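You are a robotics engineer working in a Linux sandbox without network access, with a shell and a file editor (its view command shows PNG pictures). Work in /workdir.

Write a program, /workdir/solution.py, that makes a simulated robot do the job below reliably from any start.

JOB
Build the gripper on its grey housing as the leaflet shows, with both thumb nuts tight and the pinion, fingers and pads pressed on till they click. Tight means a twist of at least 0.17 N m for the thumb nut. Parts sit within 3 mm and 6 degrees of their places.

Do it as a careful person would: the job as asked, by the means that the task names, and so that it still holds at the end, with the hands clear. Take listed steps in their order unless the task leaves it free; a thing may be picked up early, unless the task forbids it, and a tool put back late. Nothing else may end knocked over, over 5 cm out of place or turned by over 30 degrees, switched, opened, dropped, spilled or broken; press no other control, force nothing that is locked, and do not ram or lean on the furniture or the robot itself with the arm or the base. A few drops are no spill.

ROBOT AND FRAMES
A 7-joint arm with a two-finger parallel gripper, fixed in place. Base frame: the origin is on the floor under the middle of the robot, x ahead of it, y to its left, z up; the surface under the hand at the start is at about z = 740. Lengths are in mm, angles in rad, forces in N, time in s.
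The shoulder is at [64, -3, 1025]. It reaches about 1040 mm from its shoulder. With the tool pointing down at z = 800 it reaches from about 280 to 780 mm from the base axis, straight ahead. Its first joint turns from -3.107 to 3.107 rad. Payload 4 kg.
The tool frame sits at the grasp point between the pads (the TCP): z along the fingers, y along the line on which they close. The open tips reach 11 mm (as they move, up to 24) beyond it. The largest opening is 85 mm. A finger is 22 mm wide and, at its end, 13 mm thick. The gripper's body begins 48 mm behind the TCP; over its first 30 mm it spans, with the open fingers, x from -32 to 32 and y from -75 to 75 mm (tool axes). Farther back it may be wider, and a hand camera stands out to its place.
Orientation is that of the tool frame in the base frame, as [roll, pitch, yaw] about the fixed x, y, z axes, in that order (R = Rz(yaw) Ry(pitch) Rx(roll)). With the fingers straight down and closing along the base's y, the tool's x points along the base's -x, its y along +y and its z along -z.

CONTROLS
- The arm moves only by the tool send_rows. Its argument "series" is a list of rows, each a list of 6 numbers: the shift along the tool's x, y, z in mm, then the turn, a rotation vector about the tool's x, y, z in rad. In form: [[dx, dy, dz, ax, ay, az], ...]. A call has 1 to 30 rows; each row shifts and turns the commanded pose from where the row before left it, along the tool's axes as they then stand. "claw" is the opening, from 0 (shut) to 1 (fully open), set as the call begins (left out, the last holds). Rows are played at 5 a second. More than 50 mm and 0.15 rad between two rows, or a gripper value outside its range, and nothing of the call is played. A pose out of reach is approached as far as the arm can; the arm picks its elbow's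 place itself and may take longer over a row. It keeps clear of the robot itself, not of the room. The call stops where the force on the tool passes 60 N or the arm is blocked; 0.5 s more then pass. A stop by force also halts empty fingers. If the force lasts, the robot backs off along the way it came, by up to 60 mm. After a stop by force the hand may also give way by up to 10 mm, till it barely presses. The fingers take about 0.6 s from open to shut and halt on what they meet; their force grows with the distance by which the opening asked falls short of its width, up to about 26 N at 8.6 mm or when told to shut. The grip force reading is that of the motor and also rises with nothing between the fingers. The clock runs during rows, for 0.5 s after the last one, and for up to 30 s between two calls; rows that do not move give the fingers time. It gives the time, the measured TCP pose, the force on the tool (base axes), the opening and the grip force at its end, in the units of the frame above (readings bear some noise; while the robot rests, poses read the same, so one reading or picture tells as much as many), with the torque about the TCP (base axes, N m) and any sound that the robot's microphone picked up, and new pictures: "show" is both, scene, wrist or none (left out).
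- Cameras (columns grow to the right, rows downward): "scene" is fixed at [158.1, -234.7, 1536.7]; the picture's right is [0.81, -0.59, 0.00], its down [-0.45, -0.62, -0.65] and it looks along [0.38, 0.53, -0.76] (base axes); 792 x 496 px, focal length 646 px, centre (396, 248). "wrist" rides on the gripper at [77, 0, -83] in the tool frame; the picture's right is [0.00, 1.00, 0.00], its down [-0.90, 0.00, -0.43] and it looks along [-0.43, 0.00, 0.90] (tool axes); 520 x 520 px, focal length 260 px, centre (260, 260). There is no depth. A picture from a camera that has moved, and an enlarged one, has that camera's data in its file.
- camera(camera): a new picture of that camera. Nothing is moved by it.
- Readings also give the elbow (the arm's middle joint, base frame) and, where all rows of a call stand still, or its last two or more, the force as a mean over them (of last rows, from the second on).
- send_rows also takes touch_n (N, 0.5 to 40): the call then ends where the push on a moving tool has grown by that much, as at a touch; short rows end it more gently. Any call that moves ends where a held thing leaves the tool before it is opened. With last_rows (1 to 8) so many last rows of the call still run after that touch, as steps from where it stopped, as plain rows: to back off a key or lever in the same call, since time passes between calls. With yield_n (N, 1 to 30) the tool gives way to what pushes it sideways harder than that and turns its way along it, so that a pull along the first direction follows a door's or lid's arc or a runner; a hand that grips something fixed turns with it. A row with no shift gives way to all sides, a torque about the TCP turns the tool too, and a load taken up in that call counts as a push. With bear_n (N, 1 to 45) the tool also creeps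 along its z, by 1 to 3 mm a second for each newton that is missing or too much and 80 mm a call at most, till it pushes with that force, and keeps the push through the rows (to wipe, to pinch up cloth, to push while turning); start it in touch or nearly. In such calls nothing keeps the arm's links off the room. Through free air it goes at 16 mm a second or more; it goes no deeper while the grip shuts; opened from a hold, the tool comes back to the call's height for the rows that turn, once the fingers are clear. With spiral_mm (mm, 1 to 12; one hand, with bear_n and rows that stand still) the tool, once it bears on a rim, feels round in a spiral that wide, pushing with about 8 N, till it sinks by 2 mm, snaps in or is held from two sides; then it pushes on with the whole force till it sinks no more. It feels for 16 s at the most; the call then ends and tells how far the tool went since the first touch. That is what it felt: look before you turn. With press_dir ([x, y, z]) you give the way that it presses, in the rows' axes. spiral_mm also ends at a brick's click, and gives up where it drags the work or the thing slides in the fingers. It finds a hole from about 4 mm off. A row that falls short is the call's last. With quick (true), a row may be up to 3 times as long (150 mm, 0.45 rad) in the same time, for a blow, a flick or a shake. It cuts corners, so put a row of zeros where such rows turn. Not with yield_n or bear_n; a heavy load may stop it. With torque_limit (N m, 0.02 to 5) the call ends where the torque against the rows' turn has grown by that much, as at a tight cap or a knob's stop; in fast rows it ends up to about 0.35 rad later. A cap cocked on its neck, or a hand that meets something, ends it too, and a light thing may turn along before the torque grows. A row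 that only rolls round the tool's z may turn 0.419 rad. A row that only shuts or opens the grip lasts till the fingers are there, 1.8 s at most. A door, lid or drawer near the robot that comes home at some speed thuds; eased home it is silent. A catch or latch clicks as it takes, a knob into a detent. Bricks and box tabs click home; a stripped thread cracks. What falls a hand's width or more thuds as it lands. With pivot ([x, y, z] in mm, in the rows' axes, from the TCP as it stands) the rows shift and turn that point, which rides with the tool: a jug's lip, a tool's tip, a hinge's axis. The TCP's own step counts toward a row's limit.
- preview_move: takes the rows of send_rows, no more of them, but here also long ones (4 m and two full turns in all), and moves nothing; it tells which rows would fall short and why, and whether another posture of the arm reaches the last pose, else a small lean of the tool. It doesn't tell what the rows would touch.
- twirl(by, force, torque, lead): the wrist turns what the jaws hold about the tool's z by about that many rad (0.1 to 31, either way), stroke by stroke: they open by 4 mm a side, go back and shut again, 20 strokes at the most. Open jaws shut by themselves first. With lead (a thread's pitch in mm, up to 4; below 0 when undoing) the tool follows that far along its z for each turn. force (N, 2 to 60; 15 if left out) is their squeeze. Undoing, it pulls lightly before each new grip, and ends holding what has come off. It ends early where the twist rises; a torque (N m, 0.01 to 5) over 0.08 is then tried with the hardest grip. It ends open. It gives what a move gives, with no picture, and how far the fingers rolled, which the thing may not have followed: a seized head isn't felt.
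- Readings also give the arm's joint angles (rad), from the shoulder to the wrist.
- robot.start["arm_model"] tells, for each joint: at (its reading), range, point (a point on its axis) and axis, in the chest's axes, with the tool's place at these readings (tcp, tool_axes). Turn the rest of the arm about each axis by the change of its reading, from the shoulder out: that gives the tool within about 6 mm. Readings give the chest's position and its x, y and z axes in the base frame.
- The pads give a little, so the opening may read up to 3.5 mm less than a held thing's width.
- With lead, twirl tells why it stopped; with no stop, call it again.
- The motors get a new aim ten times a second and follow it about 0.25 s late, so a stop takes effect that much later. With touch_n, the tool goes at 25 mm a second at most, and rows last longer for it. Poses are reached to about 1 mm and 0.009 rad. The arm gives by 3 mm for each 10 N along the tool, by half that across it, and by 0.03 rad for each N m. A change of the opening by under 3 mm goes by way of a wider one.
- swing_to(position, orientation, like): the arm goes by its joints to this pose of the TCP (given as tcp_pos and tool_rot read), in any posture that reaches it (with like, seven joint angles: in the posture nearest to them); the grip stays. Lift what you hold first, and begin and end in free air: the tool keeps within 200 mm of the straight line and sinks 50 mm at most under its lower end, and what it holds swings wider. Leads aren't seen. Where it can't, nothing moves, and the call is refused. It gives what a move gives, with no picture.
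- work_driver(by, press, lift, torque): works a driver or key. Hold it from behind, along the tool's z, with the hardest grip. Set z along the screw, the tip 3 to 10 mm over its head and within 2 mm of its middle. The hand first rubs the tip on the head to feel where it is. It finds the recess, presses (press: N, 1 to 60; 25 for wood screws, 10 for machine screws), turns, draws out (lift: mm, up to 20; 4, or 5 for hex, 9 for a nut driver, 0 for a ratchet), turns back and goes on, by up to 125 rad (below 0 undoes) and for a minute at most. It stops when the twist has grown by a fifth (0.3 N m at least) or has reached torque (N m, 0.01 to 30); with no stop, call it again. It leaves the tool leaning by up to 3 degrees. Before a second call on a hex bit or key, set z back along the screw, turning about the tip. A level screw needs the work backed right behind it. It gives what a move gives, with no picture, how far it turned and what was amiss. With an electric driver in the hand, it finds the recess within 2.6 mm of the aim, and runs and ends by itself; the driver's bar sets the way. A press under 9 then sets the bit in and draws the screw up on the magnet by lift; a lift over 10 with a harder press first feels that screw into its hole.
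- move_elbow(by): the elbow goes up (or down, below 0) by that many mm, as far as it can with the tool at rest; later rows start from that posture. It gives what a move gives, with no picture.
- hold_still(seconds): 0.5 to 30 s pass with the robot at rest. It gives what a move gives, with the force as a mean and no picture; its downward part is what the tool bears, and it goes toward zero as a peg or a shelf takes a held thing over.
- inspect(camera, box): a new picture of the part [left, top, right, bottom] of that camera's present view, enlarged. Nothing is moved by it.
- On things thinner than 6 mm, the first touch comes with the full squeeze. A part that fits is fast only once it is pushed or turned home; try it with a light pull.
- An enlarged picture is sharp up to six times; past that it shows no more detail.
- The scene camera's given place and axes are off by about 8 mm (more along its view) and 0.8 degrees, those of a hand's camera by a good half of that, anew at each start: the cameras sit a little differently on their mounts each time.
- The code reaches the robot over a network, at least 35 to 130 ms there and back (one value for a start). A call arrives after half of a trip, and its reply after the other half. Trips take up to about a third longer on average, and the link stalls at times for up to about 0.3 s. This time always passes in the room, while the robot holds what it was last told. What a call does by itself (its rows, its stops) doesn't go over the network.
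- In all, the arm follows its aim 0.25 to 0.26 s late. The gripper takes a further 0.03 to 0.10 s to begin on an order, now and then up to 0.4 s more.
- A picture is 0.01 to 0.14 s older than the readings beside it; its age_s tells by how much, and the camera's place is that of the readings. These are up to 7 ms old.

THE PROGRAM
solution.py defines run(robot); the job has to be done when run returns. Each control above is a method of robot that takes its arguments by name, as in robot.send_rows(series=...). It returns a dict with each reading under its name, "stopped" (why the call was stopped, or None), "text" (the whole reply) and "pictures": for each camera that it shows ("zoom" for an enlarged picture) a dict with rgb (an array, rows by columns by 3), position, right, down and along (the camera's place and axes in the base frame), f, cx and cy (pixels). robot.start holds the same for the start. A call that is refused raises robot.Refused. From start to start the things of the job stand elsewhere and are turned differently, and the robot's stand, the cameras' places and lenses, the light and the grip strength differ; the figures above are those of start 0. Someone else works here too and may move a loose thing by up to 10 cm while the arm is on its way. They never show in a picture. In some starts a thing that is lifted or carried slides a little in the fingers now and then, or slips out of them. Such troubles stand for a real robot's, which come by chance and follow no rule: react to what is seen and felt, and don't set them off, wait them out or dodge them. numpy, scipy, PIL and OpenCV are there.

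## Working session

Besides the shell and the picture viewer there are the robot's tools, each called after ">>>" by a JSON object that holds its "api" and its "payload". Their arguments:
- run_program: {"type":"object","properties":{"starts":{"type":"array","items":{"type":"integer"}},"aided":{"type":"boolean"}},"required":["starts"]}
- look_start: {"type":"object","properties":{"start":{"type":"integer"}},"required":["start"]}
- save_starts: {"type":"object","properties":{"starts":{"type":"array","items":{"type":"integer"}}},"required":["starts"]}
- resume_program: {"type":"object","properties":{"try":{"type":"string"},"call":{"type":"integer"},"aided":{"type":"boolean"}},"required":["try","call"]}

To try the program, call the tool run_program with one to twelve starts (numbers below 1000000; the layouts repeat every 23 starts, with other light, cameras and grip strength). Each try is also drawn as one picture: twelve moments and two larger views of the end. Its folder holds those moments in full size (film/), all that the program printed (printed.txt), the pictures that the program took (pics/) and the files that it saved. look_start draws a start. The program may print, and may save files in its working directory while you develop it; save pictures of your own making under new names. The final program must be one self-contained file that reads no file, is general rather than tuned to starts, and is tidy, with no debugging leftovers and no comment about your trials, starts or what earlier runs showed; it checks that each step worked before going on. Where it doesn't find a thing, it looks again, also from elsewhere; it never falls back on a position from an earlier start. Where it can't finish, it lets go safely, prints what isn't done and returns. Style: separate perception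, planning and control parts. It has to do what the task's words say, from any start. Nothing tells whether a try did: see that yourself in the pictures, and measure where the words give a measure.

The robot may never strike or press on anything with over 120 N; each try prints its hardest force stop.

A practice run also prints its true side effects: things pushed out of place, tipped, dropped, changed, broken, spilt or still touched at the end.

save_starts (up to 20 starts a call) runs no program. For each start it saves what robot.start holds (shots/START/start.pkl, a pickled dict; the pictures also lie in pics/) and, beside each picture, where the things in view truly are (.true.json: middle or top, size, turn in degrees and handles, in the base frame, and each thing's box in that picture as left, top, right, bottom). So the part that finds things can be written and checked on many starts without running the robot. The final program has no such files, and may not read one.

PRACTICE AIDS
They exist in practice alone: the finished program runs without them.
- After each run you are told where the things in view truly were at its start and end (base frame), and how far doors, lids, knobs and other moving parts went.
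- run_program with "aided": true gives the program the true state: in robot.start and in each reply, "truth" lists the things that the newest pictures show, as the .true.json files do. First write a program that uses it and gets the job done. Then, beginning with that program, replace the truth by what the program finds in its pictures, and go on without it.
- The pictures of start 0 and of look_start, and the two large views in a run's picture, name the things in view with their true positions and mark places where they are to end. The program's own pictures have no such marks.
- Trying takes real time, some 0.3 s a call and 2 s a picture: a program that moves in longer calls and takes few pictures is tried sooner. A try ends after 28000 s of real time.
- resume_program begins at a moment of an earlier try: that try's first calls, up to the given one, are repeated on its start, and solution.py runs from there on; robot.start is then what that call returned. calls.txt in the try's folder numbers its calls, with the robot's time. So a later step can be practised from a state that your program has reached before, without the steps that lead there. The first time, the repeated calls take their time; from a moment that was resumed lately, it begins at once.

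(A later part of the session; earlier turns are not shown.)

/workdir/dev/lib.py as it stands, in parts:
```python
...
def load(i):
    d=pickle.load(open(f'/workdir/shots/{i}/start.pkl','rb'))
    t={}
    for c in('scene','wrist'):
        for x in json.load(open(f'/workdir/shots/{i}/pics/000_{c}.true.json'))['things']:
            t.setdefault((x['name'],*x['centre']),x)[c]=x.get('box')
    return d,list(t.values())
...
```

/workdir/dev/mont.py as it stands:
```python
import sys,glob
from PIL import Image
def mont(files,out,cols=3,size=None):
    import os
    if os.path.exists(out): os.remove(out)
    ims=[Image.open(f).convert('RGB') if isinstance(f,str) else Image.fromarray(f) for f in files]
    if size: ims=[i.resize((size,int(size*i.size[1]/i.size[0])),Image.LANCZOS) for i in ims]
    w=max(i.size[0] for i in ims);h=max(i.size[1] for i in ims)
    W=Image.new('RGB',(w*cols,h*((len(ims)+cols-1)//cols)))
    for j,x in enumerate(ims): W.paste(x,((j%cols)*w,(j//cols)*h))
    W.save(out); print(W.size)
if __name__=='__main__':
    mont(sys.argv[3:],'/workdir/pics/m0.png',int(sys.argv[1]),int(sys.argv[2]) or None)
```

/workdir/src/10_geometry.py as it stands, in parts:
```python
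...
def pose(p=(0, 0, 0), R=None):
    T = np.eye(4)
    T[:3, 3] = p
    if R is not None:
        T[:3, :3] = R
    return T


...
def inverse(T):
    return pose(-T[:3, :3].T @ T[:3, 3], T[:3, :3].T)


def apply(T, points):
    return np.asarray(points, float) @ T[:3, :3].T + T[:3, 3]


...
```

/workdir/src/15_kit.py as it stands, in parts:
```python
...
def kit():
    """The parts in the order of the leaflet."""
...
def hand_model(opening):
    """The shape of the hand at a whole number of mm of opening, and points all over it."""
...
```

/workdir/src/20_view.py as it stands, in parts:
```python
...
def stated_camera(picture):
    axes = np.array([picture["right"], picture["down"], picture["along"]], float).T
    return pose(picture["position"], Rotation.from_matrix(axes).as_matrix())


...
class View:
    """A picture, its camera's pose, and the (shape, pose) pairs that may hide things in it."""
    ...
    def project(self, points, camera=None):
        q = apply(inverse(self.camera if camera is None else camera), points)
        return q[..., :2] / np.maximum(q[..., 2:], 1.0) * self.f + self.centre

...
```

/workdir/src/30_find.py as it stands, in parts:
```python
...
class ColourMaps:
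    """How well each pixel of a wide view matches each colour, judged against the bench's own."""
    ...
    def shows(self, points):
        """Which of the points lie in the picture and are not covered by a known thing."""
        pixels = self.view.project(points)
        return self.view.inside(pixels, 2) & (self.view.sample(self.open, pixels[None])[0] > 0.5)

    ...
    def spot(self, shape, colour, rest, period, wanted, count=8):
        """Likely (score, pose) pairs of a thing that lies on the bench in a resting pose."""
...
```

```bash
cd /workdir; cat src/40_arm.py; cat dev/dbg.py dev/lib.py dev/last.sh dev/t1.py
```

```text
# ----------------------------------------------------------------------------
# Control: the arm
# ----------------------------------------------------------------------------

STILL = [0.0] * 6
GIVE = np.array([0.15, 0.15, 0.3])


class Kinematics:
    """The arm's posture with the elbow straight up, from the link lengths of its model."""

    def __init__(self, start):
        model = start["arm_model"]
        points = np.array(model["point"]) + start["chest position"]
        tcp = np.array(model["tcp"]) + start["chest position"]
        self.shoulder = np.r_[points[0, :2], points[1, 2]]
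        self.upper, self.fore, self.hand = (np.linalg.norm(a - b) for a, b in (
            (points[3], points[1]), (points[5], points[3]), (tcp, points[5])))
        self.limits = np.array(model["range"])

    def posture(self, T):
        """Joint angles for a tool pose, or None where it is out of easy reach."""
        w = T[:3, 3] - self.hand * T[:3, 2] - self.shoulder
        bend = (w @ w - self.upper ** 2 - self.fore ** 2) / (2 * self.upper * self.fore)
        if not np.cos(self.limits[3, 1] - 0.06) < bend < np.cos(0.32):
            return None
        q1, q4 = np.arctan2(w[1], w[0]), np.arccos(bend)
        q2 = np.arctan2(np.hypot(w[0], w[1]), w[2]) \
            - np.arctan2(self.fore * np.sin(q4), self.upper + self.fore * bend)
        m = (turn(Z * q1) @ turn(Y * (q2 + q4))).T @ T[:3, :3] * (-1, -1, 1)
        q = np.array([q1, q2, 0, q4, -np.arctan2(m[1, 2], m[0, 2]),
                      np.arccos(np.clip(m[2, 2], -1, 1)), -np.arctan2(m[2, 1], -m[2, 0])])
        easy = abs(q[4]) < 1.5 and 0.15 < q[5] < self.limits[5, 1] - 0.05
        return q if easy and abs(q[6]) < self.limits[6, 1] - 0.08 else None

    def tool(self, q):
        base = turn(Z * q[0])
        upper, fore = base @ turn(Y * q[1]), base @ turn(Y * (q[1] + q[3]))
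        R = fore @ turn(-Z * q[4]) @ turn(Y * q[5]) @ turn(Z * (np.pi - q[6]))
        return pose(self.shoulder + self.upper * upper[:, 2] + self.fore * fore[:, 2]
                    + self.hand * R[:, 2], R)


class Arm:
    """Moves and readings. `T` is the measured tool pose and `aim` the commanded one."""

    def __init__(self, robot):
        self.robot, self.kinematics = robot, Kinematics(robot.start)
        self.read(robot.start)
        self.aim = self.T
        picture = robot.start["pictures"]["wrist"]
        self.mount = inverse(self.T) @ stated_camera(picture)
        self.lens = View(picture, self.T @ self.mount)

    def read(self, reply):
        self.reply = reply
        self.T = pose(reply["tcp_pos"], Rotation.from_euler("xyz", reply["tool_rot"]).as_matrix())
        self.opening, self.joints = reply["opening"], np.array(reply["joint angles"])
        self.force = np.array(reply.get("mean force", reply["force"]))
        return reply

    def send(self, rows, end=None, **options):
        """Play rows; `end` is the commanded pose after them if nothing stops or bends them."""
        reply = self.read(self.robot.send_rows(series=np.round(rows, 5).tolist(), **options))
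        if end is None or reply["stopped"]:
            end = self.T @ pose(-GIVE * (self.T[:3, :3].T @ self.force))
        self.aim = end
        return reply

    def line(self, T, speed=200.0, rest=0, **options):
        """Go straight to a tool pose, at a speed in mm/s, and stay there for `rest` rows."""
        shift = T[:3, 3] - self.aim[:3, 3]
        spin = turn_vector(inverse(self.aim) @ T)
        count = int(np.clip(np.ceil(max(np.linalg.norm(shift) * 5 / speed,
                                        np.linalg.norm(spin) / 0.12)), 1, 30 - rest))
        rows = [np.r_[(self.aim[:3, :3] @ turn(spin * i / count)).T @ shift, spin] / count
                for i in range(count)]
        return self.send(rows + [STILL] * rest, T, **options)

    def swing(self, T):
        like = self.kinematics.posture(T)
        angles = Rotation.from_matrix(T[:3, :3]).as_euler("xyz")
        reply = self.read(self.robot.swing_to(
            position=T[:3, 3].tolist(), orientation=angles.tolist(),
            like=(self.joints if like is None else like).tolist()))
        self.aim = self.T if reply["stopped"] else T
        return reply

    def grip(self, opening):
        return self.send([STILL], self.aim, claw=float(np.clip(opening / FULL_OPENING, 0, 1)))

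    def rest(self, seconds=0.5):
        return self.read(self.robot.hold_still(seconds=seconds))

    def picture(self, points=None):
        """A picture of the hand camera: all of its view, or enlarged round the points."""
        camera = self.T @ self.mount
        if points is None:
            picture = self.robot.camera(camera="wrist")["pictures"]["wrist"]
        else:
            pixels = self.lens.project(points, camera)
            low, high, size = pixels.min(0), pixels.max(0), self.lens.size.min()
            side = int(np.clip((high - low).max(), size / 6, size))
            corner = np.clip(np.rint((low + high - side) / 2), 0, self.lens.size - side)
            window = [int(v) for v in (*corner, *(corner + side))]
            picture = self.robot.inspect(camera="wrist", box=window)["pictures"]["zoom"]
        return View(picture, camera, [(hand_solids(self.opening), self.T)])

import pickle, os
def draw(v,shape,T,gain=1.3,screens=(),im=None):
    e=EdgeScan(v,shape,T,1,screens)
    if im is None: im=np.clip(v.rgb*gain,0,255).astype(np.uint8).copy()
    o,w=e.match(np.zeros(len(e.points)),.3)
    for p,a,b in zip(e.pixels,o,w): cv2.circle(im,tuple(np.rint(p*16).astype(int).tolist()),14,(255,255,0) if b>0.3 and abs(a)<max(.9,.35*e.scale) else (255,0,255),-1,cv2.LINE_AA,4)
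    return im
_n=[0]
def show(name,im):
    _n[0]+=1; cv2.imwrite(f'd{_n[0]:03d}_{name}.png',im[...,::-1])
def P6(T): return np.round(T[:3,3],2).tolist(),np.round(turn_vector(T),4).tolist()
class Spy:
    def __init__(s,r): s.r=r; s.start=r.start; s.Refused=r.Refused; s.n=0
    def __getattr__(s,k):
        f=getattr(s.r,k)
        def g(**a):
            d=f(**a); s.n+=1
            if 'tcp_pos' in d:
                known=('time_s','tcp_pos','tool_rot','force','ft_torque','opening','finger_force','joint angles','elbow','chest','mean force','joints allow')
                extra=[l for l in d['text'].split('\n') if not l.startswith(known)]
                o={x:y for x,y in a.items() if x not in('series','like','position','orientation')}
                print(f"  #{s.n} {k[:5]} {o or ''} t={d['time_s']} p={d['tcp_pos']} F={d.get('mean force',d['force'])} o={d['opening']}",*extra)
            return d
        return g
import glob,json,pickle,sys
for f in sorted(glob.glob('/workdir/src/[1-4]*.py')): exec(compile(open(f).read(),f,'exec'))
exec(open('/workdir/dev/dbg.py').read())
sys.path.insert(0,'/workdir/dev')
from mont import mont
def load(i):
    d=pickle.load(open(f'/workdir/shots/{i}/start.pkl','rb'))
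    t={}
    for c in('scene','wrist'):
        for x in json.load(open(f'/workdir/shots/{i}/pics/000_{c}.true.json'))['things']:
            t.setdefault((x['name'],*x['centre']),x)[c]=x.get('box')
    return d,list(t.values())
from PIL import Image
def runviews(R,mount=None):
    out=[]; m0=None
    for j in sorted(glob.glob(f'/workdir/runs/{R}*/pics/*.json')):
        if 'true' in j: continue
        p=json.load(open(j)); p['rgb']=np.array(Image.open(j[:-4]+'png').convert('RGB')); v=View(p,stated_camera(p)); v.name=j.split('/')[-1]; out.append(v)
    return out
#!/bin/bash
R=$(ls -d /workdir/runs/* | tail -1); echo $R; cut -c1-${1:-230} $R/printed.txt | tail -n ${2:-80}
DOWN=np.diag([-1.,1,-1])
def look_pose(arm,pt,yaw,lean,dist,ray=Z):
    R=turn(lean)@turn(Z*yaw)@DOWN
    return pose(pt-R@(arm.mount[:3,3]+dist*unit(np.array(ray,float))),R)
def setup(robot,H):
    a=Arm(robot); hs=housing_shape(); shots=[]
    a.swing(look_pose(a,apply(H,(0,0,65)),np.pi,0*Z,300,(-.2,0,1))); v=a.picture()
    sc,T=ColourMaps(v).spot(hs,'grey',[np.eye(4)],np.pi,lambda p:np.linalg.norm(p[:2]-H[:2,3])<120,5)[0]
    if T[:3,0]@H[:3,0]<0: T=T@flat_pose(0,0,0,np.pi)
    f=fit_pose([v],hs,T,(6,6,0,0,0,.08),(5,5,.01,1e-4,1e-4,.1)); H=f.T; print('wide',sc,P6(H),f.share)
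    c=apply(H,(0,0,65)); az=np.arctan2(c[1],c[0]-60); rad=np.array([np.cos(az),np.sin(az),0]); tan=np.cross(Z,rad)
    for yaw,lean,dist,ray in ((.6,-.4*tan,220,Z),(1.5,0*Z,250,(0,.55,1)),(1.9,.4*rad,220,(-.2,0,1)),(3.14,0*Z,250,(0,-.55,1)),(3.14,0*Z,250,(0,.55,1)),(4.4,-.4*rad,220,(-.2,0,1)),(4.8,0*Z,250,(0,-.55,1))):
        T=look_pose(a,c,az+yaw,lean,dist,ray)
        a.swing(T); shots.append((a.picture(apply(H,hs.corners*1.1)),a.T))
    t=time.time()
    m0=a.mount
    a.mount,f,sh=calibrate(shots,a.mount,hs,H); print('cal',time.time()-t,P6(a.mount),P6(f.T),np.round(sh,2))
    show('cal',np.hstack([draw(v,hs,f.T) for v,_ in shots[:3]]))
    return a,f.T
def truth(robot,name,k=0,off=(0,0)):
    t=[t for t in robot.start['truth'] if t['name']==name][k]
    return flat_pose(*t['centre'][:2],740,np.radians(t['yaw']))@pose((*off,0))
def locate(a,shape,T,yaw,name):
    a.swing(look_pose(a,apply(T,shape.middle),yaw,0*Z,max(215,240-shape.middle[2]+0),(-.15,0,1)))
    v=a.picture(apply(T,shape.middle+(shape.corners-shape.middle)*1.4))
    f=fit_pose([v],shape,T,(4,4,0,0,0,.05),(5,5,.01,1e-4,1e-4,.1))
    print(name,P6(f.T),f.share,f.outline_share); return f.T
def inhand(a,shape,G,name):
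    T=a.T@G; v=a.picture(apply(T,shape.middle+(shape.corners-shape.middle)*1.3))
    f=fit_pose([v],shape,T,(2,0,2,0,.05,0),(2,.5,2,.02,.05,.02),a.T[:3,:3])
    G2=inverse(a.T)@f.T
    print('inhand',name,P6(inverse(G)@G2),f.share,f.outline_share,f.count); show(name,draw(v,shape,f.T)); return G2
def pick(a,shape,T,site,cyaw,width,name,zt=900):
    g0=pose(np.array(site)+Z*tip_reach(width),turn(Z*cyaw)@DOWN); g=T@g0
    if a.kinematics.posture(g) is None: print('UNREACH',name)
    a.swing(pose((*g[:2,3],zt),g[:3,:3])); a.grip(width+14); a.swing(shifted(g,Z*30))
    v=a.picture(apply(T,shape.middle+(shape.corners-shape.middle)*1.3))
    f=fit_pose([v],shape,T,(3,3,0,0,0,.04),(5,5,.01,1e-4,1e-4,.1)); T=f.T; g=T@g0; print(name,P6(T),f.share)
    a.line(g,touch_n=8,rest=2); print('err',P6(inverse(g)@a.T))
    G=inverse(a.T)@T
    a.grip(0); G[1,3]=(inverse(g)@T)[1,3]
    a.line(pose((*g[:2,3],zt),g[:3,:3]),rest=2)
    inhand(a,shape,G,name); return G
def where(a,G,P): print('   part off',P6(inverse(P)@a.T@G))
def hover(a,G,P,h):
    T=P@inverse(G); a.swing(pose((*T[:2,3],max(a.T[2,3],T[2,3]+h+20)),T[:3,:3])); a.swing(shifted(T,Z*h)); where(a,G,P); return T
def release(a,w):
    a.grip(w+10); a.line(shifted(a.aim,Z*70),rest=1)
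def check(a,shape,P,name,scr=()):
    v=a.picture(apply(P,shape.middle+(shape.corners-shape.middle)*1.5))
    f=fit_pose([v],shape,P,(2,0,2,0,0,0),(2,1,3,.02,.02,.1),screens=scr)
    print('placed',name,P6(inverse(P)@f.T),f.share); show(name+'_placed',draw(v,shape,f.T,screens=scr))
```

```bash
cd /workdir; cat dev/mont.py dev/mk.sh dev/s17.py dev/th.py; ls shots/0 shots/0/pics; cat shots/0/pics/000_scene.true.json | head -c 3000
```

```text
import sys,glob
from PIL import Image
def mont(files,out,cols=3,size=None):
    import os
    if os.path.exists(out): os.remove(out)
    ims=[Image.open(f).convert('RGB') if isinstance(f,str) else Image.fromarray(f) for f in files]
    if size: ims=[i.resize((size,int(size*i.size[1]/i.size[0])),Image.LANCZOS) for i in ims]
    w=max(i.size[0] for i in ims);h=max(i.size[1] for i in ims)
    W=Image.new('RGB',(w*cols,h*((len(ims)+cols-1)//cols)))
    for j,x in enumerate(ims): W.paste(x,((j%cols)*w,(j//cols)*h))
    W.save(out); print(W.size)
if __name__=='__main__':
    mont(sys.argv[3:],'/workdir/pics/m0.png',int(sys.argv[1]),int(sys.argv[2]) or None)
#!/bin/bash
cd /workdir; cat src/1*.py src/20*.py src/30*.py src/40*.py dev/dbg.py dev/t1.py dev/$1 > solution.py; python3 -m py_compile solution.py
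def findH(robot):
    hs=housing_shape(); p=robot.start['pictures']['scene']; v=View(p,stated_camera(p))
    T=ColourMaps(v).spot(hs,'grey',[np.eye(4)],np.pi,lambda p:250<np.hypot(*p[:2])<900 and p[0]>0,5)[0][1]
    if apply(inverse(T),(0,0,740))[1]>0: T=T@flat_pose(0,0,0,np.pi)
    return fit_pose([v],hs,T,(6,6,0,0,0,.08),(5,5,.01,1e-4,1e-4,.1)).T
def choose(a,T,Ps,site,cyaws):
    best=None
    for c in cyaws:
        g0=pose(np.array(site)+Z*23,turn(Z*c)@DOWN)
        for P in Ps:
            qs=[a.kinematics.posture(x@g0) for x in (T,P)]
            if any(q is None for q in qs): continue
            s=sum(q[6]**2 for q in qs)
            if best is None or s<best[0]: best=(s,c,P)
    return best[1:]
def sym(P,n): return [P@flat_pose(0,0,0,2*np.pi*i/n) for i in range(n)]
def press(a,G,P,forces):
    for n in forces:
        a.send([STILL]*10,bear_n=n); where(a,G,P)

def resume(robot):
    st=dict(robot.start); st['arm_model']={'at': [-0.40771, 0.30561, -1.03184, 1.69175, 0.2714, 1.29922, 2.46406], 'range': [[-3.05433, 3.05433], [-2.19911, 2.19911], [-3.05433, 3.05433], [0.03491, 2.53073], [-3.05433, 3.05433], [-2.04204, 2.04204], [-3.05433, 3.05433]], 'point': [[60.0, 0.0, -128.4], [57.9, -4.9, 0.0], [113.4, -35.9, 200.6], [168.1, -55.9, 402.9], [321.0, 75.0, 348.6], [400.4, 139.1, 320.2], [400.3, 139.3, 152.8]], 'axis': [[0.0, 0.0, 1.0], [0.3965, 0.9181, 0.0], [-0.2762, 0.1193, -0.9537], [-0.5479, 0.7957, 0.2582], [-0.7505, -0.6039, 0.2683], [-0.6269, 0.7791, -0.0001], [0.0, 0.0001, 1.0]], 'slides': [False, False, False, False, False, False, False], 'tcp': [400.3, 139.2, 10.7], 'tool_axes': [[-1.0, 0.0, 0.0], [0.0, 1.0, -0.0001], [0.0, -0.0001, -1.0]]}
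    p={'position': [324.5, 138.6, 1118.8], 'right': [0.0006, 1.0, -0.0002], 'down': [0.9033, -0.0004, 0.429], 'along': [0.429, -0.0005, -0.9033], 'f': 259.6, 'cx': 260.0, 'cy': 260.0, 'age_s': 0.104, 'rgb': None}; p['rgb']=np.zeros((520,520,3),np.uint8); st['pictures']={'wrist':p}
    robot=Spy(robot); robot.start=st
    a=Arm(robot); a.mount,H=map(np.array,([[-0.003869088549338487, -0.9009387933847935, -0.43392893511282415, 74.94737863900819], [0.9999921143336945, -0.00387430564317912, -0.0008723681621488581, -0.5787943662341591], [-0.0008952230026525724, -0.43392888856370854, 0.9009466789137078, -87.06975003826992], [0.0, 0.0, 0.0, 1.0]],[[-0.0007555405534442019, 0.9999997145786073, -1.084724955023363e-06, 571.7786293318667], [-0.9999997145791942, -0.0007555405534978587, -4.905161283907949e-08, 170.13876045808885], [-4.987115253161113e-08, 1.0846875849375808e-06, 0.9999999999994104, 740.2986374404891], [0.0, 0.0, 0.0, 1.0]]))
    return robot,a,H
from lib import *
hs=housing_shape(); ims=[]; out={}
for i in range(23):
    d,t=load(i); p=d['pictures']['scene']; v=View(p,stated_camera(p)); t0=time.time()
    cm=ColourMaps(v)
    f=cm.spot(hs,'grey',[np.eye(4)],np.pi,lambda p:250<np.hypot(*p[:2])<900 and p[0]>0,5)
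    T=f[0][1]
    if apply(inverse(T),(0,0,740))[1]>0: T=T@flat_pose(0,0,0,np.pi)
    F=fit_pose([v],hs,T,(6,6,0,0,0,.08),(5,5,.01,1e-4,1e-4,.1))
    print(i,[round(a,2) for a,_ in f],P6(F.T),round(F.share,2),round(time.time()-t0,1)); out[i]=F.T
    c=v.project(apply(T,hs.middle)).astype(int); im=draw(v,hs,F.T)
    ims.append(im[max(0,c[1]-90):c[1]+90,max(0,c[0]-90):c[0]+90])
pickle.dump(out,open('/workdir/dev/H.pkl','wb'))
mont(ims,'/workdir/pics/m0.png',6,300)
shots/0:
pics
start.pkl

shots/0/pics:
000_scene.json
000_scene.png
000_scene.true.json
000_wrist.json
000_wrist.png
000_wrist.true.json
{"time_s": 0.0, "things": [{"name": "servo", "centre": [670.0, 104.0, 764.0], "size": [40.0, 20.0, 49.0], "yaw": 35.0, "tilt": 0, "foot_top_z": [740.0, 789.0], "box": [528, 279, 548, 316]}, {"name": "slotted cover", "centre": [407.0, 291.0, 744.0], "size": [188.0, 58.0, 8.0], "yaw": -11.0, "tilt": 0, "foot_top_z": [740.0, 748.0], "box": [260, 273, 389, 348]}, {"name": "toothed rack", "centre": [542.0, 411.0, 757.0], "size": [100.0, 36.0, 34.0], "yaw": 92.0, "tilt": 0, "foot_top_z": [740.0, 774.0], "box": [339, 201, 380, 245]}, {"name": "toothed rack", "centre": [443.0, 130.0, 757.0], "size": [100.0, 36.0, 34.0], "yaw": -150.0, "tilt": 0, "foot_top_z": [740.0, 774.0], "box": [382, 336, 431, 400]}, {"name": "pinion", "centre": [655.0, 439.0, 749.0], "size": [32.0, 31.0, 18.0], "yaw": 7.0, "tilt": 0, "foot_top_z": [740.0, 758.0], "box": [389, 178, 407, 194]}, {"name": "gripper finger", "centre": [417.0, 553.0, 783.0], "size": [22.0, 34.0, 86.0], "yaw": -137.0, "tilt": 0, "foot_top_z": [740.0, 826.0], "box": [234, 172, 258, 215]}, {"name": "rubber pad", "centre": [479.0, 476.0, 752.0], "size": [16.0, 27.0, 24.0], "yaw": -86.0, "tilt": 0, "foot_top_z": [740.0, 764.0], "box": [292, 204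, 311, 225]}, {"name": "thumb nut", "centre": [655.0, -7.0, 747.0], "size": [25.0, 24.0, 14.0], "yaw": -10.0, "tilt": 0, "foot_top_z": [740.0, 754.0], "box": [576, 348, 595, 366]}, {"name": "gripper finger", "centre": [518.0, 35.0, 783.0], "size": [22.0, 34.0, 86.0], "yaw": 54.0, "tilt": 0, "foot_top_z": [740.0, 826.0], "box": [483, 357, 509, 399]}, {"name": "sensor pad", "centre": [575.0, -100.0, 752.0], "size": [16.0, 31.0, 24.0], "yaw": 160.0, "tilt": 0, "foot_top_z": [740.0, 764.0], "box": [585, 422, 611, 454]}, {"name": "thumb nut", "centre": [610.0, 94.0, 747.0], "size": [25.0, 24.0, 14.0], "yaw": 4.0, "tilt": 0, "foot_top_z": [740.0, 754.0], "box": [503, 317, 522, 335]}]}
```

View /workdir/start0/pics/000_scene.png

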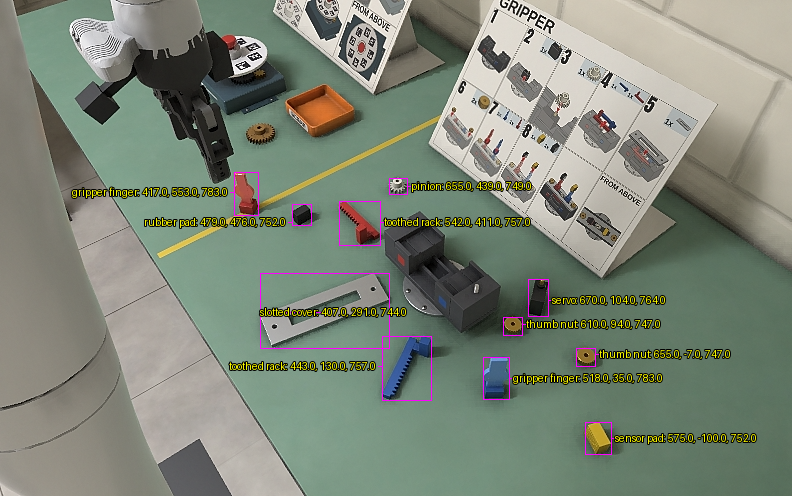

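View /workdir/start0/pics/000_wrist.png

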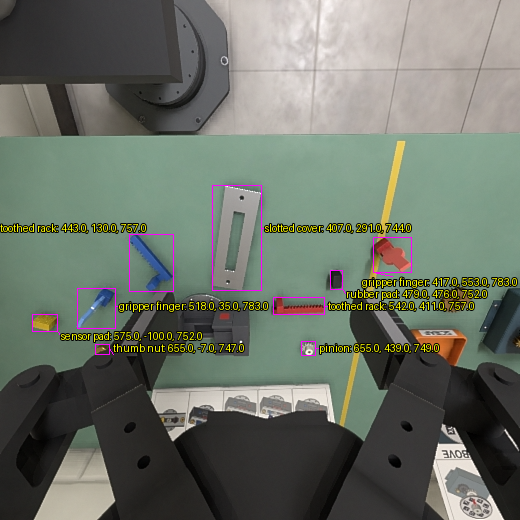

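```bash
cd /workdir; cat runs/01[0-7]*/printed.txt | grep -E "heard|stopped|rolled|spiral|went|short" | cut -c1-330 | sed -E 's/^ *#[0-9]+ //' | awk '!s[substr($0,length($0)-40)]++' | head -50; cat dev/e8.py dev/e9.py | head -80
```

```text
send_ {'touch_n': 6} t=58.2 p=[597.5, 178.6, 807.2] F=[-0.84, -1.23, 4.68] o=20.3 stopped in row 3: the force on the tool changed by as much as was asked; the commanded pose now lies on the row's line, as far along as the tool got
twirl {'by': 31, 'force': 15, 'torque': 0.25, 'lead': 1.0} t=261.3 p=[571.8, 90.1, 853.7] F=[-0.14, -0.08, -0.02] o=37.2 fingers rolled: 15.882 strokes: 6
fingers rolled: 15.882
twirl {'by': 31, 'force': 15, 'torque': 0.25, 'lead': 1.0} t=331.8 p=[572.2, 90.1, 851.7] F=[0.21, -0.07, 0.0] o=36.8 fingers rolled: 15.708 strokes: 6
fingers rolled: 15.708
twirl {'by': 31, 'force': 15, 'torque': 0.25, 'lead': 1.0} t=372.4 p=[572.2, 90.3, 850.8] F=[0.31, 0.25, -0.2] o=36.0 fingers rolled: 5.986 strokes: 4 stopped: the twist at the wrist rose to the torque asked for
fingers rolled: 5.986
twirl {'by': 31, 'force': 15, 'torque': 0.25, 'lead': 1.0} t=461.7 p=[572.1, 249.9, 854.4] F=[0.23, -0.18, 0.22] o=37.7 fingers rolled: 15.359 strokes: 6
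fingers rolled: 15.359
twirl {'by': 31, 'force': 15, 'torque': 0.25, 'lead': 1.0} t=532.8 p=[572.2, 250.0, 853.0] F=[0.08, 0.07, 0.03] o=36.7 fingers rolled: 15.708 strokes: 6
fingers rolled: 7.33
send_  t=625.3 p=[572.0, 132.3, 908.9] F=[-0.39, 0.28, 4.39] o=6.3 heard: snap
swing  t=682.4 p=[576.5, 94.0, 1009.7] F=[0.4, 0.7, -0.4] o=0.0 stopped: the held thing left the tool; the commanded pose is now the measured one
twirl {'by': 2.5, 'force': 15, 'torque': 0.5, 'lead': 1.0} t=694.9 p=[571.7, 250.0, 848.2] F=[0.3, 0.04, 0.11] o=37.5 fingers rolled: 2.496 strokes: 2
twirl {'by': 2.5, 'force': 15, 'torque': 0.7, 'lead': 1.0} t=713.2 p=[571.5, 250.6, 848.3] F=[0.12, 0.23, -0.07] o=37.7 fingers rolled: 2.496 strokes: 2
twirl {'by': 2.5, 'force': 60, 'torque': 0.3, 'lead': 1.0} t=808.9 p=[570.8, 90.3, 848.2] F=[-0.11, -0.01, -0.04] o=36.8 fingers rolled: 2.496 strokes: 4
twirl {'by': 2.5, 'force': 60, 'torque': 0.4, 'lead': 1.0} t=861.4 p=[572.4, 89.2, 848.5] F=[-0.31, 0.48, 0.1] o=36.4 fingers rolled: 2.496 strokes: 4
twirl {'by': 2.5, 'force': 60, 'torque': 0.5, 'lead': 1.0} t=880.1 p=[571.9, 90.3, 848.1] F=[-0.25, 0.1, -0.52] o=36.7 fingers rolled: 2.496 strokes: 2
twirl {'by': 2.5, 'force': 60, 'torque': 1, 'lead': 1.0} t=897.9 p=[572.2, 89.5, 848.1] F=[-0.05, -0.02, 0.04] o=36.1 fingers rolled: 2.496 strokes: 2
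send_  t=710.8 p=[573.8, 206.2, 914.4] F=[-0.56, -0.05, -2.78] o=6.0 heard: pop
def findH(robot):
    hs=housing_shape(); p=robot.start['pictures']['scene']; v=View(p,stated_camera(p))
    T=ColourMaps(v).spot(hs,'grey',[np.eye(4)],np.pi,lambda p:250<np.hypot(*p[:2])<900 and p[0]>0,5)[0][1]
    if apply(inverse(T),(0,0,740))[1]>0: T=T@flat_pose(0,0,0,np.pi)
    return fit_pose([v],hs,T,(6,6,0,0,0,.08),(5,5,.01,1e-4,1e-4,.1)).T
def choose(a,T,Ps,site,cyaws):
    best=None
    for c in cyaws:
        g0=pose(np.array(site)+Z*23,turn(Z*c)@DOWN)
        for P in Ps:
            qs=[a.kinematics.posture(x@g0) for x in (T,P)]
            if any(q is None for q in qs): continue
            s=sum(q[6]**2 for q in qs)
            if best is None or s<best[0]: best=(s,c,P)
    return best[1:]
def sym(P,n): return [P@flat_pose(0,0,0,2*np.pi*i/n) for i in range(n)]
def press(a,G,P,forces):
    for n in forces:
        a.send([STILL]*10,bear_n=n); where(a,G,P)

def resume(robot):
    st=dict(robot.start); st['arm_model']={'at': [-0.40771, 0.30561, -1.03184, 1.69175, 0.2714, 1.29922, 2.46406], 'range': [[-3.05433, 3.05433], [-2.19911, 2.19911], [-3.05433, 3.05433], [0.03491, 2.53073], [-3.05433, 3.05433], [-2.04204, 2.04204], [-3.05433, 3.05433]], 'point': [[60.0, 0.0, -128.4], [57.9, -4.9, 0.0], [113.4, -35.9, 200.6], [168.1, -55.9, 402.9], [321.0, 75.0, 348.6], [400.4, 139.1, 320.2], [400.3, 139.3, 152.8]], 'axis': [[0.0, 0.0, 1.0], [0.3965, 0.9181, 0.0], [-0.2762, 0.1193, -0.9537], [-0.5479, 0.7957, 0.2582], [-0.7505, -0.6039, 0.2683], [-0.6269, 0.7791, -0.0001], [0.0, 0.0001, 1.0]], 'slides': [False, False, False, False, False, False, False], 'tcp': [400.3, 139.2, 10.7], 'tool_axes': [[-1.0, 0.0, 0.0], [0.0, 1.0, -0.0001], [0.0, -0.0001, -1.0]]}
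    p={'position': [324.5, 138.6, 1118.8], 'right': [0.0006, 1.0, -0.0002], 'down': [0.9033, -0.0004, 0.429], 'along': [0.429, -0.0005, -0.9033], 'f': 259.6, 'cx': 260.0, 'cy': 260.0, 'age_s': 0.104, 'rgb': None}; p['rgb']=np.zeros((520,520,3),np.uint8); st['pictures']={'wrist':p}
    robot=Spy(robot); robot.start=st
    a=Arm(robot); a.mount,H=map(np.array,([[-0.003869088549338487, -0.9009387933847935, -0.43392893511282415, 74.94737863900819], [0.9999921143336945, -0.00387430564317912, -0.0008723681621488581, -0.5787943662341591], [-0.0008952230026525724, -0.43392888856370854, 0.9009466789137078, -87.06975003826992], [0.0, 0.0, 0.0, 1.0]],[[-0.0007555405534442019, 0.9999997145786073, -1.084724955023363e-06, 571.7786293318667], [-0.9999997145791942, -0.0007555405534978587, -4.905161283907949e-08, 170.13876045808885], [-4.987115253161113e-08, 1.0846875849375808e-06, 0.9999999999994104, 740.2986374404891], [0.0, 0.0, 0.0, 1.0]]))
    return robot,a,H
def meas(a,s,P,name,scr,search=(4,2,0,0,0,0)):
    vs=[]
    for yaw in (2.3,4.6):
        c=apply(P,(0,0,s.high[2]-8)); a.swing(look_pose(a,c,yaw,0*Z,215,(-.1,0,1))); vs.append(a.picture(c+np.array([[25,25,25],[-25,-25,-25],[25,-25,0],[-25,25,0]])))
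    f=fit_pose(vs,s,P,search,(3,3,1,.01,.01,.03),P[:3,:3],screens=scr)
    print('meas',name,P6(inverse(P)@f.T),f.share,f.count); show(name,np.hstack([draw(v,s,f.T,1,screens=scr) for v in vs])); return f.T
def run(robot):
    robot,a,H=resume(robot)
    scr=[(housing_shape().solids,H),(cover_shape().solids,H@pose((0,0,DECK_Z)))]
    a.line(shifted(a.aim,Z*10))
    out=[]
    for yaw,o in ((2.0,85),(3.57,20),(5.14,50)):
        a.swing(pose((520,230,960),turn(Z*yaw)@DOWN)); a.grip(o)
        p=robot.inspect(camera='scene',box=[270,40,510,280])['pictures']['zoom']; out.append((p,a.T,a.opening))
    pickle.dump(out,open('hand.pkl','wb'))
    B=meas(a,finger_shape('blue',11),H@pose((38,0,84)),'bluefinger',scr)
    R=meas(a,rack_shape('red'),H@pose((-38,0,CHANNEL_Z)),'redpost',scr)
    s=finger_shape('red',9); T=flat_pose(495,192,740,np.radians(50))
    c,P=choose(a,T,sym(R@pose((1.5,1,20.2)),2),(0,0,60),(np.pi/2,-np.pi/2))
    G=pick(a,s,T,(0,0,60),c,6,'red',960); T=hover(a,G,P,17)
    a.line(shifted(T,-Z*3),speed=12,touch_n=3,rest=2); where(a,G,P)
    a.send([STILL]*5,bear_n=10,spiral_mm=3); where(a,G,P)
    inhand(a,s,G,'redin')
    a.line(a.T,rest=2); where(a,G,P)
    a.line(shifted(a.aim,Z*3),rest=3); where(a,G,P)
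    a.line(shifted(a.aim,-Z*3),rest=3); where(a,G,P)
    release(a,6); a.line(shifted(a.aim,Z*30))
    R=meas(a,s,R@pose((0,0,20.2)),'redfinger',scr)
    for col,hw,F,T,off in (('black',13.5,R,flat_pose(415,261,740,np.radians(117)),0),('yellow',15.6,B,flat_pose(577,7,740,np.radians(159)),1.5)):
        s=pad_shape(col,hw)
        c,P=choose(a,T,sym(F@pose((off,0,86-20)),2),(0,0,6),(np.pi/2,-np.pi/2))
        G=pick(a,s,T,(0,0,6),c,16.3,col,965); T=hover(a,G,P,23)
        if a.opening<5: continue
        a.line(shifted(T,-Z*3),speed=12,touch_n=3,rest=2); where(a,G,P)
        if off: a.send([STILL]*5,bear_n=10,spiral_mm=3); where(a,G,P)
        else:
            for i in range(6):
                r=a.line(shifted(a.aim,-Z*1.5),speed=10,rest=2); where(a,G,P)
                if 'heard' in r['text'] or a.force[2]>25: break
        inhand(a,s,G,col+'in')
        a.line(a.T,rest=2); where(a,G,P)
        release(a,16.3); meas(a,s,P,col,scr,(3,3,6,0,0,0))
def run(robot):
    robot=Spy(robot); a=Arm(robot); p=robot.start['pictures']['scene']; v=View(p,stated_camera(p)); out=[]
    c=v.eye+v.rays(v.centre+(0,-60))*(v.eye[2]-1080)/-v.rays(v.centre+(0,-60))[2]; print(c,v.eye)
    d=unit(v.eye-c); z=unit(-Z+d*d[2]); s=np.cross(d,z)
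    for R,o in (((s,d,z),20),((-d,s,z),85),((-d,s,z),20),((d,-s,z),50)):
        T=pose(c+z*90,np.array(R).T)
        try: a.swing(T)
        except robot.Refused as e: print(e); continue
        a.grip(o); px=v.project(c); h=170*v.f/np.linalg.norm(c-v.eye)
        p=robot.inspect(camera='scene',box=[int(x) for x in (px[0]-h*1.2,max(0,px[1]-h),px[0]+h*1.2,px[1]+h)])['pictures']['zoom']; out.append((p,a.T,a.opening))
    pickle.dump(out,open('hand.pkl','wb'))
```

```bash
cd /workdir; mkdir -p dev/old; mv src/40_arm.py dev/old/40_arm_old.py; cat > dev/tp.py <<'EOF'
from lib import *
import time
parts=kit(); Hs=pickle.load(open('/workdir/dev/H.pkl','rb'))
names={'servo':'servo','pinion':'pinion','rack':'toothed rack','cover':'slotted cover','nut':'thumb nut','finger':'gripper finger','sensor':'sensor pad','rubber':'rubber pad'}
def tname(p): return [v for k,v in names.items() if k in p.name][0]
for i in map(int,sys.argv[1:]):
    d,t=load(i); p=d['pictures']['wrist']
    T=pose(d['tcp_pos'],Rotation.from_euler('xyz',d['tool_rot']).as_matrix())
    v=View(p,stated_camera(p),[(hand_model(85)[0],T)]); t0=time.time()
    cm=ColourMaps(v); H=Hs[i]
    wanted=lambda q:(np.abs(apply(inverse(H),q)[:2])<(520,300)).all()
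    out=[]
    for part in parts:
        if 'red end' in part.name: continue
        tt=[np.array(x['centre']) for x in t if x['name']==tname(part)]
        vis=sum(cm.shows(np.array([c]))[0] for c in tt)
        f=cm.spot(part.shape,part.colour,part.rests[0],part.period,wanted,6)
        s=' '.join(f"{sc:.2f}{'*' if min(np.linalg.norm(apply(P,part.shape.middle)[:2]-c[:2]) for c in tt)<14 else ''}" for sc,P in f[:3])
        out.append(f"{part.name[:9]}({vis}) {s}")
    print(i,round(time.time()-t0,1),' | '.join(out))
EOF
cd dev; python3 tp.py $(seq 0 22)
```

```text
0 2.1 servo(0) 0.62 0.50 0.34 | pinion(1) 0.82 0.40 0.30 | blue rack(2) 0.89* 0.89* 0.48 | red rack(2) 0.78* 0.78* 0.40 | cover(1) 0.93* 0.87* 0.33 | thumb nut(0) 0.51 0.38 0.38 | blue fing(2) 0.84 0.84 0.44 | red finge(2) 0.75* 0.36 0.28 | sensor pa(1) 0.92 0.50 0.50 | rubber pa(1) 0.57* 0.50 0.42
1 2.7 servo(0) 0.32 0.28 0.20 | pinion(1) 0.88* 0.37 0.33 | blue rack(2) 0.90* 0.89* 0.67 | red rack(2) 0.88* 0.87* 0.86* | cover(1) 0.37 0.29 0.23* | thumb nut(2) 0.84* 0.79* 0.48 | blue fing(0) 0.64* 0.34 0.32 | red finge(0) 0.46 0.42 0.32 | sensor pa(1) 0.94* 0.61 0.56 | rubber pa(0) 0.39 0.29 0.21
2 2.2 servo(1) 0.54 0.39* 0.30 | pinion(1) 0.79* 0.40 0.34 | blue rack(2) 0.92* 0.92* 0.22 | red rack(2) 0.85* 0.85* 0.63 | cover(1) 0.80* 0.64* 0.40 | thumb nut(2) 0.80* 0.74* 0.60 | blue fing(2) 0.87* 0.46 0.46 | red finge(2) 0.81* 0.40 0.39 | sensor pa(1) 0.89* 0.89* 0.64 | rubber pa(1) 0.61 0.56 0.50*
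3 1.6 servo(0) 0.54 0.43 0.38 | pinion(0) 0.46 0.32 0.32 | blue rack(1) 0.88* 0.86* | red rack(1)  | cover(1) 0.86* 0.83* 0.21 | thumb nut(1) 0.79* 0.56 0.56 | blue fing(0) 0.46 0.29 | red finge(0)  | sensor pa(1) 0.91* 0.91* 0.55 | rubber pa(1) 0.61* 0.46 0.34
4 1.3 servo(1) 0.88 0.56 0.38 | pinion(1) 0.91* 0.45 0.41 | blue rack(0) 0.29 | red rack(0) 0.66* 0.54 | cover(1) 0.65* 0.65* 0.44 | thumb nut(2) 0.76* 0.72* 0.61 | blue fing(1) 0.35 | red finge(1) 0.89* 0.57 | sensor pa(1) 0.97* 0.54 0.51 | rubber pa(1) 0.59* 0.58 0.33
5 2.4 servo(1) 0.43 0.28* 0.13 | pinion(0) 0.33 0.32 0.30 | blue rack(1) 0.89* 0.88* 0.37 | red rack(1) 0.25 0.00 | cover(1) 0.91* 0.91* 0.57 | thumb nut(2) 0.85* 0.79* 0.54 | blue fing(2) 0.87* 0.42 0.42 | red finge(2) 0.69* 0.00 | sensor pa(1) 0.97* 0.60 0.56 | rubber pa(1) 0.58* 0.55 0.26
6 2.5 servo(1) 0.50* 0.29 0.26 | pinion(0) 0.45 0.35 0.29 | blue rack(2) 0.05 | red rack(2) 0.86* 0.84* 0.83* | cover(0) 0.43 0.33 0.32 | thumb nut(0) 0.39 0.38 0.26 | blue fing(1) 0.08 -0.02 | red finge(1) 0.87* 0.38 0.38 | sensor pa(0) 0.51 0.41 0.38 | rubber pa(1) 0.55* 0.42 0.39
7 1.6 servo(1) 0.35 0.31 0.29* | pinion(0) 0.46 0.36 0.33 | blue rack(2) 0.89* 0.89* 0.79* | red rack(2) 0.62* | cover(1) 0.91* 0.91* 0.90* | thumb nut(2) 0.78* 0.78* 0.61 | blue fing(1) 0.84* 0.42 0.29 | red finge(1) 0.24 | sensor pa(1) 0.90* 0.57 0.55 | rubber pa(0) 0.42 0.32 0.30
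8 1.1 servo(1) 0.34* 0.34 0.33 | pinion(1) 0.90* 0.79 0.36 | blue rack(1)  | red rack(1) 0.87* 0.87* 0.50 | cover(0) 0.31* 0.15 0.15 | thumb nut(0) 0.43 0.29 0.29 | blue fing(0)  | red finge(0) 0.64* 0.42 0.32 | sensor pa(1) 0.97* 0.37 0.36 | rubber pa(1) 0.60* 0.37 0.36
9 2.0 servo(0) 0.76 0.35 0.26 | pinion(0) 0.36 0.31 0.31 | blue rack(1) 0.95* 0.95* 0.52 | red rack(1) 0.42 0.26* 0.16 | cover(0) 0.34 0.33 0.29 | thumb nut(1) 0.75* 0.59 0.25 | blue fing(2) 0.88* 0.88* 0.63 | red finge(2) 0.78* 0.36 0.12 | sensor pa(1) 0.95* 0.55 0.22 | rubber pa(1) 0.59* 0.40 0.22
10 2.5 servo(1) 0.40* 0.33 0.20 | pinion(1) 0.86* 0.31 0.30 | blue rack(2) 0.92* 0.92* 0.48 | red rack(2) 0.82* 0.82* 0.47 | cover(1) 0.84* 0.84* 0.84* | thumb nut(2) 0.84* 0.80* 0.56 | blue fing(2) 0.88* 0.87* 0.53 | red finge(2) 0.81* 0.50 0.31 | sensor pa(1) 0.94* 0.64 0.56 | rubber pa(1) 0.53* 0.43 0.13
11 1.9 servo(1) 0.39* 0.35 0.30 | pinion(1) 0.90* 0.45 0.39 | blue rack(2) 0.86* 0.86* 0.72 | red rack(2) 0.85* 0.84* 0.40 | cover(0) 0.74 0.68 0.54 | thumb nut(2) 0.68* 0.64* 0.52 | blue fing(2) 0.92* 0.61 0.60 | red finge(2) 0.73* 0.43 0.41 | sensor pa(1) 0.91* 0.46 0.45 | rubber pa(1) 0.60 0.60 0.47*
12 2.0 servo(0) 0.49 0.32 0.28 | pinion(1) 0.72* 0.51 0.34 | blue rack(1) 0.27 0.01 | red rack(1) 0.81* 0.81* 0.00 | cover(0) 0.55 0.55 0.14 | thumb nut(2) 0.81* 0.78* 0.40 | blue fing(1) 0.35 0.03 | red finge(1) 0.27 0.13 -0.05 | sensor pa(0) 0.56 0.55 0.55 | rubber pa(0) 0.44 0.37 0.32
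13 1.8 servo(1) 0.76 0.39 0.38 | pinion(1) 0.89* 0.37 0.32 | blue rack(1) 0.52 0.06 | red rack(1) 0.88* 0.88* 0.14 | cover(1) 0.61 0.60 0.51* | thumb nut(2) 0.81* 0.52 0.49* | blue fing(1) 0.94* 0.05 | red finge(1) 0.35 0.21 -0.04 | sensor pa(1) 0.96* 0.55 0.45 | rubber pa(1) 0.68 0.65* 0.49
14 2.5 servo(1) 0.37* 0.34 0.28 | pinion(1) 0.85 0.40 0.35 | blue rack(2) 0.94* 0.93* 0.54 | red rack(2) 0.92* 0.92* 0.38 | cover(1) 0.75* 0.75* 0.75* | thumb nut(2) 0.84* 0.81* 0.76 | blue fing(2) 0.89* 0.89* 0.40 | red finge(2) 0.73* 0.73* 0.58 | sensor pa(1) 0.96* 0.59 0.56 | rubber pa(1) 0.56* 0.43 0.27
15 1.7 servo(1) 0.50 0.39* 0.36 | pinion(0) 0.31 0.28 0.18 | blue rack(2) 0.92* 0.91* 0.60 | red rack(2) 0.81* 0.81* 0.47 | cover(1) 0.47* 0.45* 0.35 | thumb nut(1) 0.73 0.68* 0.38 | blue fing(2) 0.93* 0.37 0.36 | red finge(2) 0.85* 0.48 0.47 | sensor pa(0) 0.86 0.50 0.42 | rubber pa(1) 0.53* 0.51 0.38
16 2.6 servo(1) 0.34* 0.29 0.21 | pinion(1) 0.89* 0.38 0.37 | blue rack(1) 0.58 0.58 0.00 | red rack(1) 0.67* 0.67* 0.36 | cover(1) 0.83* 0.78* 0.25 | thumb nut(2) 0.90* 0.89* 0.82* | blue fing(2) 0.97* 0.97* -0.14 | red finge(2) 0.65* 0.29 0.29 | sensor pa(0) 0.79* 0.65 0.65 | rubber pa(1) 0.35 0.31* 0.20
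17 2.0 servo(1) 0.38* 0.36 0.24 | pinion(1) 0.84* 0.27 0.26 | blue rack(2) 0.93* 0.93* 0.52 | red rack(2) 0.83* 0.82* 0.33 | cover(1) 0.59* 0.59* 0.38 | thumb nut(1) 0.80* 0.54 0.31 | blue fing(2) 0.85* 0.48 0.48 | red finge(2) 0.71* 0.70* 0.34 | sensor pa(1) 0.96* 0.56 0.34 | rubber pa(1) 0.61* 0.54 0.54
18 2.1 servo(1) 0.42 0.37* 0.34 | pinion(1) 0.86* 0.35 0.30 | blue rack(2) 0.75* 0.56 0.55 | red rack(2) 0.63* 0.63* 0.50 | cover(1) 0.78* 0.78* 0.39 | thumb nut(2) 0.72* 0.40 0.37 | blue fing(2) 0.89* 0.89* 0.19 | red finge(2) 0.81* 0.27 0.27 | sensor pa(0) 0.52 0.50 0.50 | rubber pa(1) 0.49* 0.47 0.29
19 1.5 servo(1) 0.50 0.49 0.33* | pinion(0) 0.51 0.22 0.16 | blue rack(1) 0.91* 0.91* 0.52 | red rack(1)  | cover(0) 0.37 0.11 0.10 | thumb nut(1) 0.78* 0.58 0.58 | blue fing(1) 0.92* 0.41 0.28 | red finge(1)  | sensor pa(1) 0.92* 0.92* 0.54 | rubber pa(1) 0.43 0.41* 0.39
20 2.0 servo(1) 0.34 0.29* 0.19 | pinion(1) 0.89* 0.60 0.43 | blue rack(2) 0.95* 0.95* 0.60 | red rack(2) 0.80* 0.33 0.00 | cover(1) 0.53* 0.53* 0.47 | thumb nut(2) 0.86* 0.77* 0.60 | blue fing(2) 0.94* 0.65 0.65 | red finge(2) 0.76* 0.25 0.25 | sensor pa(1) 0.81* 0.62 0.55 | rubber pa(1) 0.54* 0.35 0.21
21 1.9 servo(1) 0.67 0.45 0.44 | pinion(1) 0.75* 0.47 0.26 | blue rack(2) 0.87* 0.87* 0.19 | red rack(2) 0.81* 0.81* 0.37 | cover(1) 0.64 0.44 0.23 | thumb nut(2) 0.68* 0.67* 0.36 | blue fing(1) 0.44 0.41 0.00 | red finge(1) 0.63* 0.63* 0.44 | sensor pa(0) 0.51 0.50 0.49 | rubber pa(0) 0.57 0.57 0.51
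22 1.1 servo(1) 0.44* 0.43 0.43 | pinion(0) 0.32 0.30 0.21 | blue rack(1)  | red rack(1) 0.72* | cover(0) 0.03 | thumb nut(0) 0.55 0.24 0.24 | blue fing(0)  | red finge(0) 0.47 0.00 | sensor pa(1) 0.95* 0.35 0.35 | rubber pa(1) 0.65* 0.60 0.40
```

```bash
cd /workdir/dev; cat > tp2.py <<'EOF'
from lib import *
ims=[]
for i in (2,5,7,8,10,11,14,16,17,18,19,20):
    d,t=load(i); p=d['pictures']['wrist']
    T=pose(d['tcp_pos'],Rotation.from_euler('xyz',d['tool_rot']).as_matrix())
    v=View(p,stated_camera(p),[(hand_model(85)[0],T)]); cm=ColourMaps(v)
    for n in('servo','rubber pad'):
        x=[x for x in t if x['name']==n][0]; c=np.clip(v.project(np.array(x['centre'])).astype(int),30,489)
        sl=(slice(c[1]-30,c[1]+30),slice(c[0]-30,c[0]+30))
        ims.append(v.rgb[sl]); ims.append((np.dstack([cm.maps['black'],cm.maps['bench'],1-cm.open])[sl]*255).astype(np.uint8))
mont(ims,'/workdir/pics/m0.png',8,180)
EOF
python3 tp2.py
```

```text
(1440, 1080)
```

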